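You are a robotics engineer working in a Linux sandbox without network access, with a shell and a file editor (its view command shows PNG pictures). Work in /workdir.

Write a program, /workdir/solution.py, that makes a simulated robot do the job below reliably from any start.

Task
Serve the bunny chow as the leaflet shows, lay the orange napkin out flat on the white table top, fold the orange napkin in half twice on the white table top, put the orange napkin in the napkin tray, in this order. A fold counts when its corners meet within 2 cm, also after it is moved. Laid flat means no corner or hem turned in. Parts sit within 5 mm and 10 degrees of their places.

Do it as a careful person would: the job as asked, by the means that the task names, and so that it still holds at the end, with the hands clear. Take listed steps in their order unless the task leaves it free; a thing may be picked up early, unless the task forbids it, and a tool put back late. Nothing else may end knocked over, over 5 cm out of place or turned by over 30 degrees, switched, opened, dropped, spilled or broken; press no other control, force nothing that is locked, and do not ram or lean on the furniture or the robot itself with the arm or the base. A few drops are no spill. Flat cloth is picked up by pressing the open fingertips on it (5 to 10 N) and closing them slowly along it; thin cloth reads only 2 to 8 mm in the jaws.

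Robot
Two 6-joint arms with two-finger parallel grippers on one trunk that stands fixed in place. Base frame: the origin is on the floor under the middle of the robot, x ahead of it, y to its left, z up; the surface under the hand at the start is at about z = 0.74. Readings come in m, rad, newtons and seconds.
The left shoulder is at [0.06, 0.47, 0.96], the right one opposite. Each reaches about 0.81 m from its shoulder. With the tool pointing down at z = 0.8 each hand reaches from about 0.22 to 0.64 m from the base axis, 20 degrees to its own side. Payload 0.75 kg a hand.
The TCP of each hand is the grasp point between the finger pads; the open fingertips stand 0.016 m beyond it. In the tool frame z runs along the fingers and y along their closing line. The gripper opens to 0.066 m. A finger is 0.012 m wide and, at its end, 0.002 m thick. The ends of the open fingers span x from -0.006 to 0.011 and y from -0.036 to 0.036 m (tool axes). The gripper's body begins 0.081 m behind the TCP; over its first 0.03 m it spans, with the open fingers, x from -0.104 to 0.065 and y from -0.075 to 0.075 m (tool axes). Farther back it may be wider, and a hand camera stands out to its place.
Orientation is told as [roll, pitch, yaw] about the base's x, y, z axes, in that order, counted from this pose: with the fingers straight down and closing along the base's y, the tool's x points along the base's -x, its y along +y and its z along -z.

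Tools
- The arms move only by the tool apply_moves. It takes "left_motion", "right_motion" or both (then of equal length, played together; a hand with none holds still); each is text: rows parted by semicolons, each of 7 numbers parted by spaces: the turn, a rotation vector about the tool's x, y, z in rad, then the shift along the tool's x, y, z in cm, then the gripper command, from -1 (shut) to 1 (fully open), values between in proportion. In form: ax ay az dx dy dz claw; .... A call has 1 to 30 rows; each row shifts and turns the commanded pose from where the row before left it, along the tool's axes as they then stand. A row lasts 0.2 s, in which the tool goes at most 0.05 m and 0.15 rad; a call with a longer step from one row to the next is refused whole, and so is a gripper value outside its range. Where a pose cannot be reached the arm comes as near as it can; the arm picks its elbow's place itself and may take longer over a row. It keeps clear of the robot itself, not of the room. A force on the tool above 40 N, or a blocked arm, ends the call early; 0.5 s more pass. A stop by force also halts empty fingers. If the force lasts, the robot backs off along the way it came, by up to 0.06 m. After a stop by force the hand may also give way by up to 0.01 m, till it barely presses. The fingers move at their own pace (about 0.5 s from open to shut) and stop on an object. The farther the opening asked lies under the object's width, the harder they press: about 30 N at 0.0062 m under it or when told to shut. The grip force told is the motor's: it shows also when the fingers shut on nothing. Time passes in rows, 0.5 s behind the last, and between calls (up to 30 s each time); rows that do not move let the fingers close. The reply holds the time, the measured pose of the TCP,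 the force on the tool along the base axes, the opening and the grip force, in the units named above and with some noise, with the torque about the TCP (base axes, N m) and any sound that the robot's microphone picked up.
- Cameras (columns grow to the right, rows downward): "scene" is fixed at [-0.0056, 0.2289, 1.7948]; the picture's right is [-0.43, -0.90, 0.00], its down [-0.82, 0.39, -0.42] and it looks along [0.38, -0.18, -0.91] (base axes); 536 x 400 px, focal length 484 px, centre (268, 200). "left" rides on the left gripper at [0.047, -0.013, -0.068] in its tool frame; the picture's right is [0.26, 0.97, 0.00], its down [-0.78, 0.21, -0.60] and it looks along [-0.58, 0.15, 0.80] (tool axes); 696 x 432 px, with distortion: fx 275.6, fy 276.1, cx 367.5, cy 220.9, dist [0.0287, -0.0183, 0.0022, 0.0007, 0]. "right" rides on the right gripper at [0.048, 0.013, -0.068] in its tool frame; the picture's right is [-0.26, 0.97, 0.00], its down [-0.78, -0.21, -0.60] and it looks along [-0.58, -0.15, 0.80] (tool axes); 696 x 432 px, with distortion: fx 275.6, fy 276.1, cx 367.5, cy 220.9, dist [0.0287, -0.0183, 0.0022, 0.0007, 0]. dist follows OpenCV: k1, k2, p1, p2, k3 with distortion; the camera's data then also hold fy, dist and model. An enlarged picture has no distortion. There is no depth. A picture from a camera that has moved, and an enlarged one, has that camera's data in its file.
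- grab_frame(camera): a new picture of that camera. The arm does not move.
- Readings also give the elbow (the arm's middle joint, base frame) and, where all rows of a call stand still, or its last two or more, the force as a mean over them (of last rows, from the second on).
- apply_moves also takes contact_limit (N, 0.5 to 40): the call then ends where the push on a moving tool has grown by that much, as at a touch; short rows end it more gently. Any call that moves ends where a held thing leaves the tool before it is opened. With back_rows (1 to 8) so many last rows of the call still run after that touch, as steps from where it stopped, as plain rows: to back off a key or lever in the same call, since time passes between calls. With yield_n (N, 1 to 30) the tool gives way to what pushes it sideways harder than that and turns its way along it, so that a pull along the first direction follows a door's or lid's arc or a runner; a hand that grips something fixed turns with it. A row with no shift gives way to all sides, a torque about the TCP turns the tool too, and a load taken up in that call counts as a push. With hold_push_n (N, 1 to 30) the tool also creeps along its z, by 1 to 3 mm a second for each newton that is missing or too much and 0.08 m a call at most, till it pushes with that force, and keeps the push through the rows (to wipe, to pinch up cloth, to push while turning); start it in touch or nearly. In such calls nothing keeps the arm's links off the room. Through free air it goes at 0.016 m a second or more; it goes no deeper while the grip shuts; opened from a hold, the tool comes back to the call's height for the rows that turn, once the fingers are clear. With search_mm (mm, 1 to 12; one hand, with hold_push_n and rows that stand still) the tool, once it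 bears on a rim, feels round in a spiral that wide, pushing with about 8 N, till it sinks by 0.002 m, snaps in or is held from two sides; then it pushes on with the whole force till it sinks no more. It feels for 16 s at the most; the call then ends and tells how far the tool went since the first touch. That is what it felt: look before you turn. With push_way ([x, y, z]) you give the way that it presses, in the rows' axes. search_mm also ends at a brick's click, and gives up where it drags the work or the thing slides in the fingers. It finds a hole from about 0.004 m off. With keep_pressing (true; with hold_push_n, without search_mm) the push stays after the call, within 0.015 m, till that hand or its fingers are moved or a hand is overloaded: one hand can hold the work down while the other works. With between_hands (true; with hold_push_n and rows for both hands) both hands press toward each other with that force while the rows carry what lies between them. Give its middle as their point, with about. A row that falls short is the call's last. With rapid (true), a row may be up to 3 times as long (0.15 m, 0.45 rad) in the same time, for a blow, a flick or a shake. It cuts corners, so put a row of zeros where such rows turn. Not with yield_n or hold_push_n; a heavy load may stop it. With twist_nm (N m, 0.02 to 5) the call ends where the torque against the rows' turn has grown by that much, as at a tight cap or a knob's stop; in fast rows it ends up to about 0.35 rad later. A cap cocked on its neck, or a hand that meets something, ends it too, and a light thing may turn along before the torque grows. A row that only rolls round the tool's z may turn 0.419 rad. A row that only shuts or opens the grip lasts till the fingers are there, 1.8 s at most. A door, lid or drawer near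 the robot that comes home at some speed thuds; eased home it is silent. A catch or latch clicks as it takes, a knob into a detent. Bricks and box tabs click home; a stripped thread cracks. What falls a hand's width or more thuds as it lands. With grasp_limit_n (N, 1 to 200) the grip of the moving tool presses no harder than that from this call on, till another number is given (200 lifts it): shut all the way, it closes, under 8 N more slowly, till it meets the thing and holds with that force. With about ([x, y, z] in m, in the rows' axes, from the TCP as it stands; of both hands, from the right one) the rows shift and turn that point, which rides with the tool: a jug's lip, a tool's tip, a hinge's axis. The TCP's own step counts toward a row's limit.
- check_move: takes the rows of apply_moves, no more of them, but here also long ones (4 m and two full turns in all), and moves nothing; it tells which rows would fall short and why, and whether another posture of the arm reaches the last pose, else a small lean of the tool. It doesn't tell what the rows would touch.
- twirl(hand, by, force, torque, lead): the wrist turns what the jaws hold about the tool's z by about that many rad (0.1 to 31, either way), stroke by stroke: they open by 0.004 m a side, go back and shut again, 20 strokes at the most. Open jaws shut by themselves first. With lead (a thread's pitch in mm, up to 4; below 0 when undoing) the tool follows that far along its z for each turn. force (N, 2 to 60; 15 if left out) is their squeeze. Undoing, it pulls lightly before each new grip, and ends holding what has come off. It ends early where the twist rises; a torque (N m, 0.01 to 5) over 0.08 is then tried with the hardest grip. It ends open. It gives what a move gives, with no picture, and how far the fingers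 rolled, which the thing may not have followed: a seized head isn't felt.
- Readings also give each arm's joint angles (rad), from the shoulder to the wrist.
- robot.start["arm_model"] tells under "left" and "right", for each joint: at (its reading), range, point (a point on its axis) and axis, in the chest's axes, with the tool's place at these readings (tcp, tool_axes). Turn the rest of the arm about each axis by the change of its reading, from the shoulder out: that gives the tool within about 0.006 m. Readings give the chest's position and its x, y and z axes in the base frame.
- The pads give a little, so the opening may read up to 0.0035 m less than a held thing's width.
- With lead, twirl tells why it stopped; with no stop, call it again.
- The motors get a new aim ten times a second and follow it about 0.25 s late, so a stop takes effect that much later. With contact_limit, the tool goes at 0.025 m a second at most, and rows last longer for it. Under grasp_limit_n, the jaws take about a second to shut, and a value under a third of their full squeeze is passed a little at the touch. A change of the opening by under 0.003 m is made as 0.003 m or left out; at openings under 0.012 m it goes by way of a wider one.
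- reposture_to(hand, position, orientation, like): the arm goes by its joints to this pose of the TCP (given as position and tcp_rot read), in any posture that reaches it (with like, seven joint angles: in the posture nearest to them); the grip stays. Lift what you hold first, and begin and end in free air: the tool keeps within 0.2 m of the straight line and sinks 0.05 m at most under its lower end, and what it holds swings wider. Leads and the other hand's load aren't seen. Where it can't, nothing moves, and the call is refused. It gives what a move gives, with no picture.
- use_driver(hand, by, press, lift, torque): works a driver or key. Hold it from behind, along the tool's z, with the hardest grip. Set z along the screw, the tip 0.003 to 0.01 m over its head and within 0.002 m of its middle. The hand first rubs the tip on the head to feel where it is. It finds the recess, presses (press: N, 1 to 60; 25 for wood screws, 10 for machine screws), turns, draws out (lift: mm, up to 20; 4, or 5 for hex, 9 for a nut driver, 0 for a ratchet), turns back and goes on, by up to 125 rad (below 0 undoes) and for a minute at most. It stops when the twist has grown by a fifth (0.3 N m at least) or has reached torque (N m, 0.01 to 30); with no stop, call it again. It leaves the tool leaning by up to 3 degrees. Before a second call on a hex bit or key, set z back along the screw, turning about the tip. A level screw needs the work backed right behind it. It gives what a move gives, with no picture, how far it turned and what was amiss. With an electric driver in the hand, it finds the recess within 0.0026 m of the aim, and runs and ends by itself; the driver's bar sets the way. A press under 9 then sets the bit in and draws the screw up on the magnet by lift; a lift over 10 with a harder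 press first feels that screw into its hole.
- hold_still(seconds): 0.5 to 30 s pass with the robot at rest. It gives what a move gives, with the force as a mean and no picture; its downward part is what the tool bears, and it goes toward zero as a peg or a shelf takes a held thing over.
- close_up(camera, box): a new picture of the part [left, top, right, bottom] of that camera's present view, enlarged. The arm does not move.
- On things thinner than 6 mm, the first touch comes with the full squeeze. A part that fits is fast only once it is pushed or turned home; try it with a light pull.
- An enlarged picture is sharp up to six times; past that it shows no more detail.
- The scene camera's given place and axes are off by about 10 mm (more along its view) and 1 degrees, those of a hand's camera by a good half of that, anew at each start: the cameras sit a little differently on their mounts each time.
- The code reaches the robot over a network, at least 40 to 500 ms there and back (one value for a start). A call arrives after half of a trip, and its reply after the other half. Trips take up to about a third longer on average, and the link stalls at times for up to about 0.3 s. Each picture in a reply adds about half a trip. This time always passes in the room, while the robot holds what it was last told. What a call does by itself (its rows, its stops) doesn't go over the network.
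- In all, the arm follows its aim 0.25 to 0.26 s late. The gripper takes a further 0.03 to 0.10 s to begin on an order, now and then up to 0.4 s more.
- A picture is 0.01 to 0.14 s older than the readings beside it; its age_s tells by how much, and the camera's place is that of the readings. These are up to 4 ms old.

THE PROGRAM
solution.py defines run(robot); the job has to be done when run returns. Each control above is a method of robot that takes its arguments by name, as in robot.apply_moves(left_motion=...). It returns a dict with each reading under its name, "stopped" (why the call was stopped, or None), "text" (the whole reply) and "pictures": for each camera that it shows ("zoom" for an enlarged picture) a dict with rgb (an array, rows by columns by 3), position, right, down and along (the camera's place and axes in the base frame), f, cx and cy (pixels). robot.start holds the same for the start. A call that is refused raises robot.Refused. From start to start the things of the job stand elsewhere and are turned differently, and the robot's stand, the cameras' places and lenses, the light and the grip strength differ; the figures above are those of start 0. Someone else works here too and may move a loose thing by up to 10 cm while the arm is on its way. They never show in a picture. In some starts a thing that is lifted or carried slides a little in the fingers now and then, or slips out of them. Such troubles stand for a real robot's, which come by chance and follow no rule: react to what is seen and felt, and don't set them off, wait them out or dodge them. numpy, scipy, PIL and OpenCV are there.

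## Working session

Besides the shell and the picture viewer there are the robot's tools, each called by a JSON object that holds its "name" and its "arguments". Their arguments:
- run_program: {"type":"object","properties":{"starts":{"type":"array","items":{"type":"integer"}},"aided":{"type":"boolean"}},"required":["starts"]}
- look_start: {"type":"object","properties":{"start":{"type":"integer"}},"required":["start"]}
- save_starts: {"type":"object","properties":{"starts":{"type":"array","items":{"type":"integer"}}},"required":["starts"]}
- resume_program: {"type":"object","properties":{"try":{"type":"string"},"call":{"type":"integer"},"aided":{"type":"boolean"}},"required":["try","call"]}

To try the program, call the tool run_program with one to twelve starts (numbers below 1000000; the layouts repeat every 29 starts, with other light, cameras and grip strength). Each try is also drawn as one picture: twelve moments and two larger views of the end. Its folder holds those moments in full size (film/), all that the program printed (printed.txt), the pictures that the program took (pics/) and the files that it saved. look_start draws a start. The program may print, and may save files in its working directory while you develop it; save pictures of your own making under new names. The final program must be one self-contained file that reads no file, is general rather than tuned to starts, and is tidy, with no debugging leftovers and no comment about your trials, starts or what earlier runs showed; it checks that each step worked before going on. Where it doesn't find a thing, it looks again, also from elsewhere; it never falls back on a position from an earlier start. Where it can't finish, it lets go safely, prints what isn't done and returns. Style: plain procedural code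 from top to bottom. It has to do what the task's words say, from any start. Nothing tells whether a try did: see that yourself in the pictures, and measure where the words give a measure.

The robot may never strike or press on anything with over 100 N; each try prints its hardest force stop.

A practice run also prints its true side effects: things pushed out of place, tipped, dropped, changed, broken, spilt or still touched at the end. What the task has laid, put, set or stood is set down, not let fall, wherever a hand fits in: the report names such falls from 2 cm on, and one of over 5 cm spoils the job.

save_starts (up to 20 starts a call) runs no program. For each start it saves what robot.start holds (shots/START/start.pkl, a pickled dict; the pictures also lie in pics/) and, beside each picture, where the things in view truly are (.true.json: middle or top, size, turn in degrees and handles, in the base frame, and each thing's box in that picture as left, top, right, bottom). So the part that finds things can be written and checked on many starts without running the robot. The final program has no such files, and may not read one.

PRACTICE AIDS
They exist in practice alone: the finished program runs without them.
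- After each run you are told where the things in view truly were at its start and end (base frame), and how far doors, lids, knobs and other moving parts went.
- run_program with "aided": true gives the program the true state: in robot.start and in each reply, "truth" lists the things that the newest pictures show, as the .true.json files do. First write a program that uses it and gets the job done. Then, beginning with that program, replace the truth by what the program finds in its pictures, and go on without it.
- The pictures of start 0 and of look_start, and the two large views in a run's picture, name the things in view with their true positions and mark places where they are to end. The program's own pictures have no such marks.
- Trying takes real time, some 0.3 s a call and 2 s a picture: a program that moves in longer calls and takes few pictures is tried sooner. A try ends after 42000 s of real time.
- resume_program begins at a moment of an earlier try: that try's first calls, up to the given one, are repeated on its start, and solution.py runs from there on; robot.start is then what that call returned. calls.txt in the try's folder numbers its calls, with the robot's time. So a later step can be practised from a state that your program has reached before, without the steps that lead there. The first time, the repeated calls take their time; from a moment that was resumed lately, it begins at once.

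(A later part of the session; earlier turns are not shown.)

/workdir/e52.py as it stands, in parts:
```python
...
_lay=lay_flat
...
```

```bash
cd /workdir; python3 - <<'P'
import glob,cv2,numpy as np
rows=[]
for s in (59,61):
    fs=sorted(glob.glob('runs/174_start%d/x*_lay.png'%s))[:6]
    ims=[cv2.resize(cv2.imread(f),(330,330),interpolation=cv2.INTER_AREA) for f in fs]
    ims+=[ims[0]*0]*(6-len(ims))
    rows.append(np.hstack(ims))
cv2.imwrite('v/a.png',np.vstack(rows))
P
for s in 59 61; do sed -n '/checkpoint room/,$p' runs/174_start$s/dev.txt | grep -v TRUE | cut -c1-220; done
```

```text
checkpoint room call 279 time 450.7
LAY share 0.366 slack 191 [0.87 0.   0.79 0.  ] 447,202,0 418,111,20 496,51,1 566,292,1 open 0.38 top 54 d01,12,23,30,02,13 [98, 100, 251, 149, 159, 235]
   found [[0.56, 0.29, 4.24, 0.93], [0.49, 0.05, 1.44, 0.86], [0.43, 0.27, 4.56, 0.35], [0.39, 0.17, 6.24, 0.31], [0.39, 0.24, -0.43, 0.08], [0.59, 0.13, 2.59, 0.08]]
   pair [array([0.561, 0.295, 4.24 , 0.927]), array([0.491, 0.053, 1.44 , 0.86 ])]
   corner left [ 0.     0.    -0.08  -0.014]
   corner right [0.    0.    0.    0.032]
   take {'left': array([ 0.5417,  0.277 ,  0.74  ,  0.    , -0.45  , -1.3378]), 'right': array([ 0.4874,  0.0792,  0.74  ,  0.    , -0.675 ,  0.6546])}
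   touch [ 2 -2  5] 6N 36 [2 2 5] 7N 36 loose [12, 12] gap [(0.0043, 4), (0.0032, 4)] 2 [5, 5]
   [303] stop: row 4 (left hand): the held thing left the tool; the comman []
   span 0.2140627791856826 [0.0, 0.002]
 365,-25,1 353,-126,65 313,-98,310 348,-54,67 open 0.12 top 321 d01,12,23,30,02,13 [120, 250, 249, 74, 322, 72]
 362,-2,1 443,-154,1 545,-89,25 405,-33,1 open 0.33 top 52 d01,12,23,30,02,13 [172, 123, 153, 53, 204, 127]
LAY share 0.312 slack 185 [0.   0.71 0.   0.  ] 362,-1,1 444,-155,1 569,-86,1 405,-33,1 open 0.34 top 50 d01,12,23,30,02,13 [174, 143, 172, 54, 224, 128]
   found [[0.32, 0.02, 5.04, 0.77], [0.36, -0.0, 3.44, 0.65], [0.56, -0.09, 2.32, 0.45], [0.55, -0.03, 4.32, 0.37], [0.4, -0.03, 4.4, 0.3], [0.3, -0.11, 0.45, 0.08]]
   pair [array([0.317, 0.024, 5.04 , 0.767]), array([ 0.565, -0.09 ,  2.32 ,  0.449])]
   corner left [ 0.006 -0.004  0.    -0.232]
   corner right [0.    0.018 0.4   0.319]
   take {'left': array([ 0.324 , -0.0067,  0.74  ,  0.    , -0.45  , -0.4578]), 'right': array([ 0.5372, -0.0631,  0.74  ,  0.    , -0.525 ,  1.6346])}
   touch [ 1 -5  5] 8N 36 [3 3 5] 6N 36 loose [12, 12] gap [(0.0045, 4), (0.0046, 6)] 2 [5, 5]
   span 0.31316041670071687 [0.0024, 0.0022]
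 336,184,317 317,16,144 327,-153,299 332,86,180 open 0.14 top 328 d01,12,23,30,02,13 [242, 230, 267, 168, 338, 80]
 562,181,23 387,20,1 554,-149,3 446,87,1 open 0.4 top 34 d01,12,23,30,02,13 [239, 238, 260, 151, 331, 89]
LAY share 0.486 slack 202 [0.   0.   0.95 0.61] 603,164,3 388,32,1 598,-155,1 450,82,1 open 0.5 top 27 d01,12,23,30,02,13 [252, 281, 279, 174, 319, 80]
   found [[0.38, 0.03, 0.08, 0.96], [0.59, -0.16, 1.92, 0.64], [0.59, 0.21, 4.0, 0.41]]
   pair [array([0.384, 0.033, 0.08 , 0.957]), array([ 0.592, -0.155,  1.92 ,  0.64 ])]
   corner left [0.    0.    0.    0.031]
   corner right [0.004 0.004 0.08  0.032]
   take {'left': array([ 0.4098,  0.028 ,  0.74  ,  0.    , -0.225 ,  0.8654]), 'right': array([ 0.5789, -0.1308,  0.74  ,  0.    , -0.525 ,  1.2146])}
   touch [ 2 -1  3] 6N 36 [2 1 6] 7N 36 loose [12, 12] gap [(0.0037, 3), (0.0026, 5)] 0 [3, 6]
   [383] stop: row 1 (right hand): the held thing left the tool; the comma []
   span 0.2442848662200287 [0.0014, 0.0006]
 277,53,53 330,156,297 284,188,66 363,266,1 open 0.19 top 316 d01,12,23,30,02,13 [270, 238, 129, 236, 136, 317]
 300,94,1 556,149,8 352,203,2 424,248,1 open 0.35 top 57 d01,12,23,30,02,13 [262, 211, 85, 198, 121, 165]
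LAY share 0.363 slack 227 [0.  0.  0.8 0. ] 300,94,1 567,140,1 365,216,6 424,249,1 open 0.37 top 46 d01,12,23,30,02,13 [271, 216, 68, 198, 138, 180]
   found [[0.3, 0.09, 0.48, 0.89], [0.28, 0.17, 0.24, 0.84], [0.56, 0.14, 3.12, 0.51], [0.42, 0.25, 4.16, 0.34], [0.33, 0.25, -1.08, 0.1]]
   pair [array([0.563, 0.14 , 3.12 , 0.505]), array([0.297, 0.094, 0.48 , 0.889])]
   stroke left 0.0 [0.3143 0.1033] [ 0.08 -0.08]
   slide [ 0.3243 -0.2811  4.6365] [ 0.3389 -0.1662  4.6043]
   push right [ 0.3158 -0.3928  0.747   0.      0.4    -1.6467] 0.4933368267327212
   slide [ 0.3295 -0.219   4.6284] [ 0.3389 -0.1662  4.6043]
   push right [ 0.3201 -0.3306  0.747   0.      0.5    -1.6548] 0.5179095410884422
   slide [ 0.3345 -0.1659  4.6069] [ 0.3389 -0.1662  4.6043]
Not done: napkin laid flat, first fold, second fold, napkin in the tray
END ['loaf', 'plug', 'chutney', 'carrot', 'raita', 'spoon', 'board back in its place'] 800.0
checkpoint room call 273 time 452.2
LAY share 0.277 slack 212 [0.   0.68 0.32 0.89] 348,197,1 331,107,6 410,60,3 429,270,1 open 0.3 top 61 d01,12,23,30,02,13 [92, 92, 211, 109, 150, 190]
   found [[0.41, 0.06, 1.52, 0.93], [0.3, 0.14, 0.4, 0.67], [0.43, 0.27, 4.56, 0.65], [0.31, 0.24, 5.44, 0.41], [0.28, 0.2, 6.16, 0.33], [0.33, 0.11, 0.8, 0.31], [0.49, 0.16, -3.09, 0.08]]
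   pair [array([0.429, 0.272, 4.56 , 0.646]), array([0.407, 0.062, 1.52 , 0.93 ])]
   no corner left 1.0 [[0.4232 0.2717 4.96   0.4477]]
   corner right [ 0.002 -0.002  0.    -0.01 ]
   take {'left': array([ 0.4184,  0.2476,  0.74  ,  0.    , -0.225 , -0.9378]), 'right': array([ 0.4034,  0.0855,  0.74  ,  0.    , -0.6   ,  0.7346])}
   touch [0 0 2] 10N 36 [4 3 5] 8N 36 loose [13, 13] gap [(0.0019, 28), (0.0031, 6)] 0 [2, 5]
   [307] stop: row 1 (right hand): the held thing left the tool; the comma []
   span 0.2702184170588722 [0.0019, 0.0009]
 198,228,78 281,240,1 373,90,138 267,174,301 open 0.16 top 337 d01,12,23,30,02,13 [114, 223, 212, 240, 231, 307]
 307,201,1 366,179,0 340,78,1 505,171,19 open 0.3 top 54 d01,12,23,30,02,13 [63, 104, 190, 201, 127, 141]
LAY share 0.292 slack 246 [0. 0. 0. 0.] 309,199,1 369,180,0 337,78,2 516,174,1 open 0.31 top 36 d01,12,23,30,02,13 [63, 107, 203, 209, 124, 147]
   found [[0.29, 0.1, 1.12, 0.72], [0.34, 0.08, 0.96, 0.71], [0.54, 0.15, 2.64, 0.46], [0.32, 0.24, 4.4, 0.3], [0.28, 0.21, -0.69, 0.08]]
   pair [array([0.541, 0.153, 2.64 , 0.46 ]), array([0.339, 0.081, 0.96 , 0.713])]
   no corner left 0.78065515 [[0.5288 0.1586 3.12   0.4287]]
   corner right [ 0.008  0.     0.16  -0.126]
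   take {'left': array([ 0.5219,  0.171 ,  0.74  ,  0.    , -0.075 , -2.8578]), 'right': array([ 0.3516,  0.1066,  0.74  ,  0.    , -0.6   ,  0.3346])}
   touch [ 1  0 -1] 6N 36 [2 4 5] 7N 36 loose [12, 12] gap [(0.0026, 3), (0.0, 22)] 0 [-1, 6]
LAY share 0.298 slack 239 [0.   0.55 0.   0.  ] 320,214,1 367,179,1 331,77,1 510,187,1 open 0.32 top 30 d01,12,23,30,02,13 [59, 108, 210, 192, 137, 143]
   found [[0.33, 0.08, 0.88, 0.83], [0.28, 0.1, 1.2, 0.76], [0.53, 0.17, 3.2, 0.6], [0.31, 0.25, 4.88, 0.53]]
   pair [array([0.535, 0.169, 3.2  , 0.605]), array([0.329, 0.079, 0.88 , 0.828])]
   corner left [-0.006 -0.006 -0.08   0.079]
   corner right [ 0.    -0.002  0.    -0.018]
   take {'left': array([ 0.5033,  0.1709,  0.74  ,  0.    , -0.3   , -2.3778]), 'right': array([ 0.3421,  0.1014,  0.74  ,  0.    , -0.6   ,  0.2446])}
   touch [1 2 1] 7N 36 [2 3 5] 7N 36 loose [12, 13] gap [(0.0036, 28), (0.0061, 6)] 2 [1, 6]
   [373] stop: row 6 (right hand): the held thing left the tool; the comma []
   span 0.18572892060047644 [0.0031, 0.0]
 214,152,113 242,97,23 288,75,142 256,147,297 open 0.12 top 340 d01,12,23,30,02,13 [109, 129, 174, 189, 111, 279]
 292,179,1 294,87,1 357,28,5 498,143,12 open 0.32 top 58 d01,12,23,30,02,13 [92, 86, 182, 209, 164, 212]
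LAY share 0.322 slack 234 [0.44 0.86 0.   0.  ] 294,180,2 295,87,1 356,27,5 510,154,5 open 0.34 top 38 d01,12,23,30,02,13 [93, 86, 200, 218, 165, 225]
   found [[0.29, 0.18, 5.12, 0.86], [0.5, 0.16, 5.12, 0.57], [0.54, 0.14, 3.52, 0.45], [0.25, 0.13, 6.0, 0.35], [0.36, 0.03, 1.12, 0.35], [0.25, 0.03, 0.55, 0.11]]
   pair [array([0.294, 0.184, 5.12 , 0.863]), array([0.544, 0.138, 3.52 , 0.446])]
   stroke left 0.7 [0.5258 0.1306] [-0.08 -0.08]
   slide [ 0.2775 -0.2792  4.7004] [ 0.261 -0.195  4.689]
   push right [ 0.2762 -0.3912  0.747   0.      0.5    -1.5827] 0.5235328601373981
   slide [ 0.2785 -0.217   4.6959] [ 0.261 -0.195  4.689]
   push right [ 0.2767 -0.329   0.747   0.      0.5    -1.5873] 0.523532860137397
   slide [ 0.2795 -0.1963  4.6767] [ 0.261 -0.195  4.689]
Not done: napkin laid flat, first fold, second fold, napkin in the tray
END ['loaf', 'plug', 'chutney', 'carrot', 'raita', 'spoon', 'board back in its place'] 769.4
```

View /workdir/v/a.png

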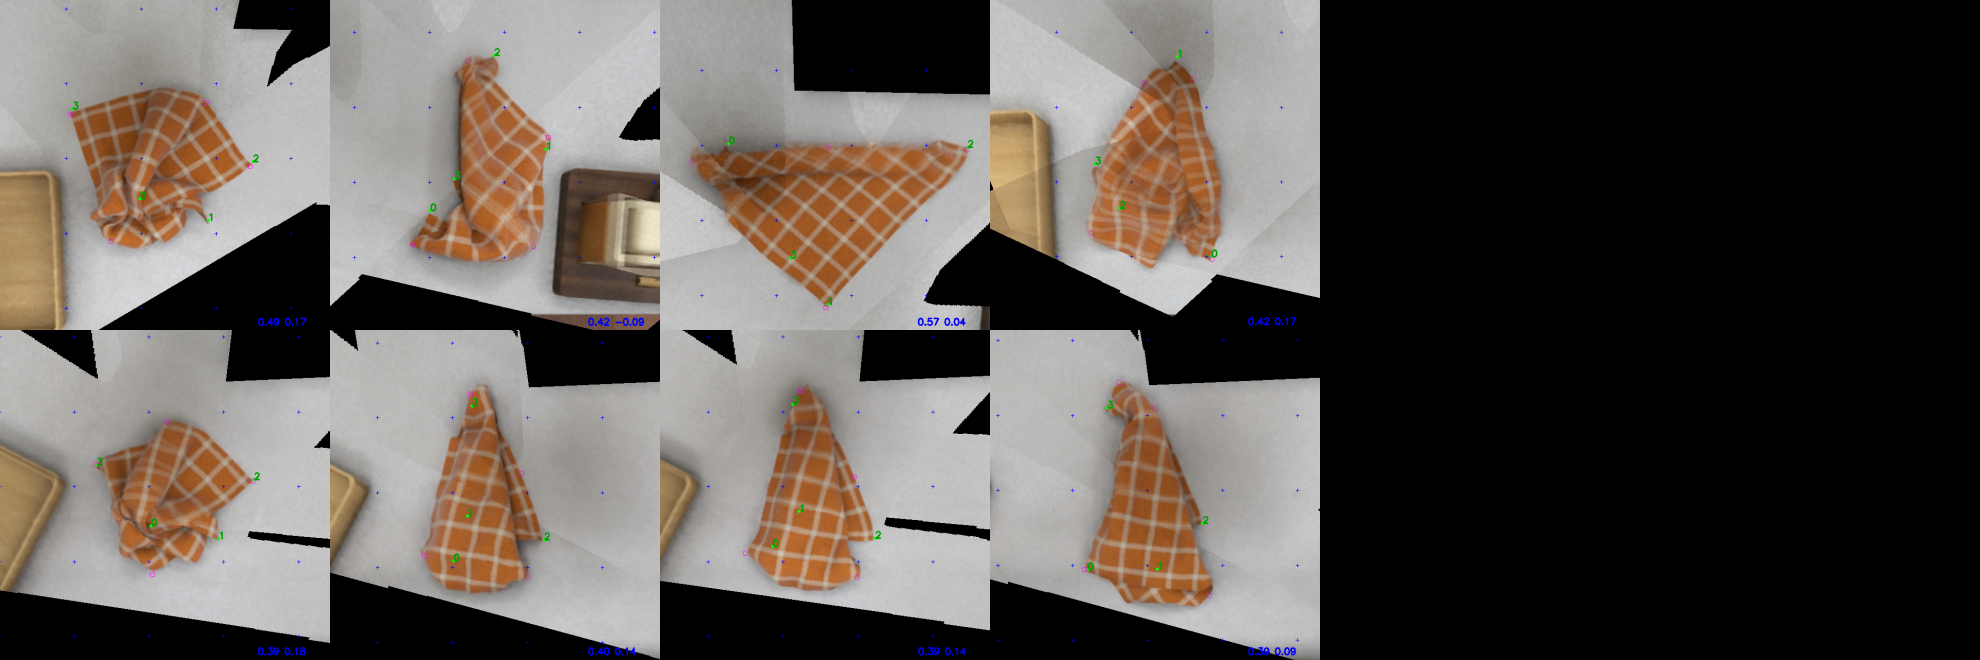

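```bash
cd /workdir; for s in 54 56 59 61 62 64 65; do echo $s $(stat -c %y runs/174_start$s/solution.py | cut -c12-19) $(stat -c %y runs/174_start$s/ck_served.pkl | cut -c12-19) $(stat -c %y runs/174_start$s/ck_room.pkl | cut -c12-19) $(stat -c %y runs/174_start$s/ck_flat.pkl 2>/dev/null| cut -c12-19) $(stat -c %y runs/174_start$s/ck_turned.pkl 2>/dev/null| cut -c12-19) $(stat -c %y runs/174_start$s/dev.txt | cut -c12-19); done; for r in runs/152_start* runs/174_start*; do echo -n "${r#runs/}: "; awk '/checkpoint served/{p="N"} /checkpoint flat/{p="F"} /checkpoint turned/{p="T"} /checkpoint f2/{p="C"} /left the tool/{printf "%s%s ", p, $1} /LOST/{printf "LOST-%s ",$2}' $r/dev.txt; echo; done; grep -h "TRUE plug" runs/174_start*/dev.txt runs/152_start*/dev.txt | awk '{print $3,$4,$5}' | tr '\n' ' '
```

```text
54 22:21:15 22:30:26 22:31:29 22:47:23 22:54:08 23:28:31
56 22:21:15 22:30:27 22:30:57 22:57:53 23:04:59 23:43:32
59 22:20:35 22:30:41 22:31:57 22:54:02
61 22:21:11 22:31:21 22:32:20 22:53:21
62 22:21:11 22:30:06 22:30:37 22:37:02 22:44:39 23:16:14
64 22:21:14 22:30:56 22:33:34 22:41:59 22:54:41 23:41:27
65 22:21:13 22:30:14 22:32:31 22:42:36 22:49:00 23:27:21
152_start42: 
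152_start43: 
152_start44: [269] [282] LOST-spoon [327] [361] 
152_start45: Ttouch 
152_start46: Ttouch 
152_start47: 
152_start48: F[394] Ftouch Ftouch 
152_start49: Ttouch 
152_start50: [196] LOST-spoon Ttouch 
152_start51: 
152_start52: T[476] 
152_start53: Ttouch T[533] T[624] 
174_start54: 
174_start55: 
174_start56: 
174_start57: 
174_start58: 
174_start59: N[303] N[383] 
174_start60: 
174_start61: [185] LOST-raita N[307] N[373] 
174_start62: 
174_start63: 
174_start64: 
174_start65: 
[ 1.9 -3.9] [ 2.9 -2.9] [ 3. -2.1] [ 1.8 -1.5] [ 4. -3.3] [ 3.7 -1.4] [-1.1 -1.5] yaw [-2. -1.6] yaw [-1.1 -0.5] yaw [-0.6 1.1] yaw [ 2.2 -0.3] [2.6 0.5] yaw [2.9 1.9] yaw [3.9 0.9] yaw [3.6 0.7] yaw [1.5 1.5] yaw [-0.4 0.3] yaw [-2.4 0.1] yaw [-0.3 0.4] yaw [-0.5 1.3] yaw [-3. 1.2] yaw [-3. 1.2] yaw [-2. 2.2] yaw [ 0. -1.] [ 3. -1.] [3.9 0.9] yaw [ 0. -2.] [ 1. -2.] [ 3. -3.] [ 3. -2.1] [-1.1 -2.7] yaw [-0.1 -2.8] yaw [-0.1 -1.8] yaw [-0. 1.4] yaw [-2. 1.5] yaw [-0.9 3.4] yaw [ 2.9 -1.9] [ 3.9 -2.9] [ 3.8 -1.9] [ 2.9 -0.8] [ 2.9 -0.8] [4. 0.] yaw [-1. -2.3] yaw [ 3. -2.1] [ 4. -0.1] [ 2.1 -3.3] [ 4.1 -3.2] [ 3.6 -1.4] [0. 3.] yaw [-2. 3.] yaw [1. 1.9] yaw [ 2. -1.] [ 4. -3.] [ 4. -2.] [-0.1 2. ] [0.1 1. ] [0.5 1.9] yaw [ 1. -1.3] [ 3.1 -3.2] [ 4.1 -3.2] [-1.8 0.5] yaw [-1.8 0.5] yaw [-1.1 2.4] yaw [ 3. -0.4] [ 3. -0.4] [ 3.5 -0.6] [ 2. -2.] [ 2. -1.] [ 3. -0.1] [-0.5 -1.3] yaw [ 1.5 -1.5] [2.3 0.7] yaw 
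```

```bash
cd /workdir; ls; wc -l src/*; cat build.sh
```

```text
D0.pkl
D15.pkl
D17.pkl
D8.pkl
__pycache__
bak1
build.sh
cal.py
cams4.pkl
costs.py
dev_hooks.py
dv.py
e1.py
e10.py
e11.py
e12.py
e13.py
e14.py
e15.py
e16.py
e17.py
e18.py
e19.py
e2.py
e20.py
e21.py
e22.py
e23.py
e24.py
e25.py
e26.py
e27.py
e28.py
e29.py
e3.py
e30.py
e31.py
e32.py
e33.py
e34.py
e35.py
e36.py
e37.py
e38.py
e39.py
e4.py
e40.py
e41.py
e42.py
e43.py
e44.py
e45.py
e46.py
e47.py
e48.py
e49.py
e5.py
e50.py
e51.py
e52.py
e53.py
e54.py
e55.py
e56.py
e57.py
e58.py
e59.py
e6.py
e60.py
e61.py
e62.py
e63.py
e7.py
e8.py
e9.py
ex.py
ex_cloth.py
lay.py
lib.py
lv.py
m.sh
mg.py
mont.py
mt.py
off.py
pics
runs
shots
show.sh
sm.py
solution.py
src
src_bak_0100
src_bak_0300
src_bak_1850
src_bak_2140
src_bak_2230
src_bak_2320
src_old_1206
start0
stops.py
stripes.py
t1.py
t10.py
t11.py
t12.py
t13.py
t14.py
t15.py
t16.py
t17.py
t18.py
t19.py
t2.py
t20.py
t21.py
t22.py
t23.py
t24.py
t25.py
t26.py
t27.py
t28.py
t3.py
t30.py
t31.py
t32.py
t33.py
t34.py
t4.py
t40.py
t41.py
t42.py
t43.py
t44.py
t45.py
t46.py
t47.py
t48.py
t49.py
t4b.py
t5.py
t56.py
t6.py
t7.py
t8.py
t9.py
undef.py
v
xl.py
   294 src/p1_arms.py
   448 src/p2_sight.py
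   165 src/p3_survey.py
   125 src/p4_room.py
   457 src/p5_serve.py
    73 src/p6_board.py
   326 src/p7_napkin.py
   308 src/p8_fold.py
    86 src/p9_run.py
  2282 total
#!/bin/bash
# build.sh [experiment files]: concatenates the sources into solution.py; with none, the final program
cd /workdir
if [ -n "$1" ]; then cat src/p*.py dev_hooks.py "$@" > solution.py; else cat src/p*.py | grep -v '#D$' > solution.py; fi
cat src/p*.py | grep -v '#D$' > lib.py; python3 -m py_compile solution.py lib.py
```

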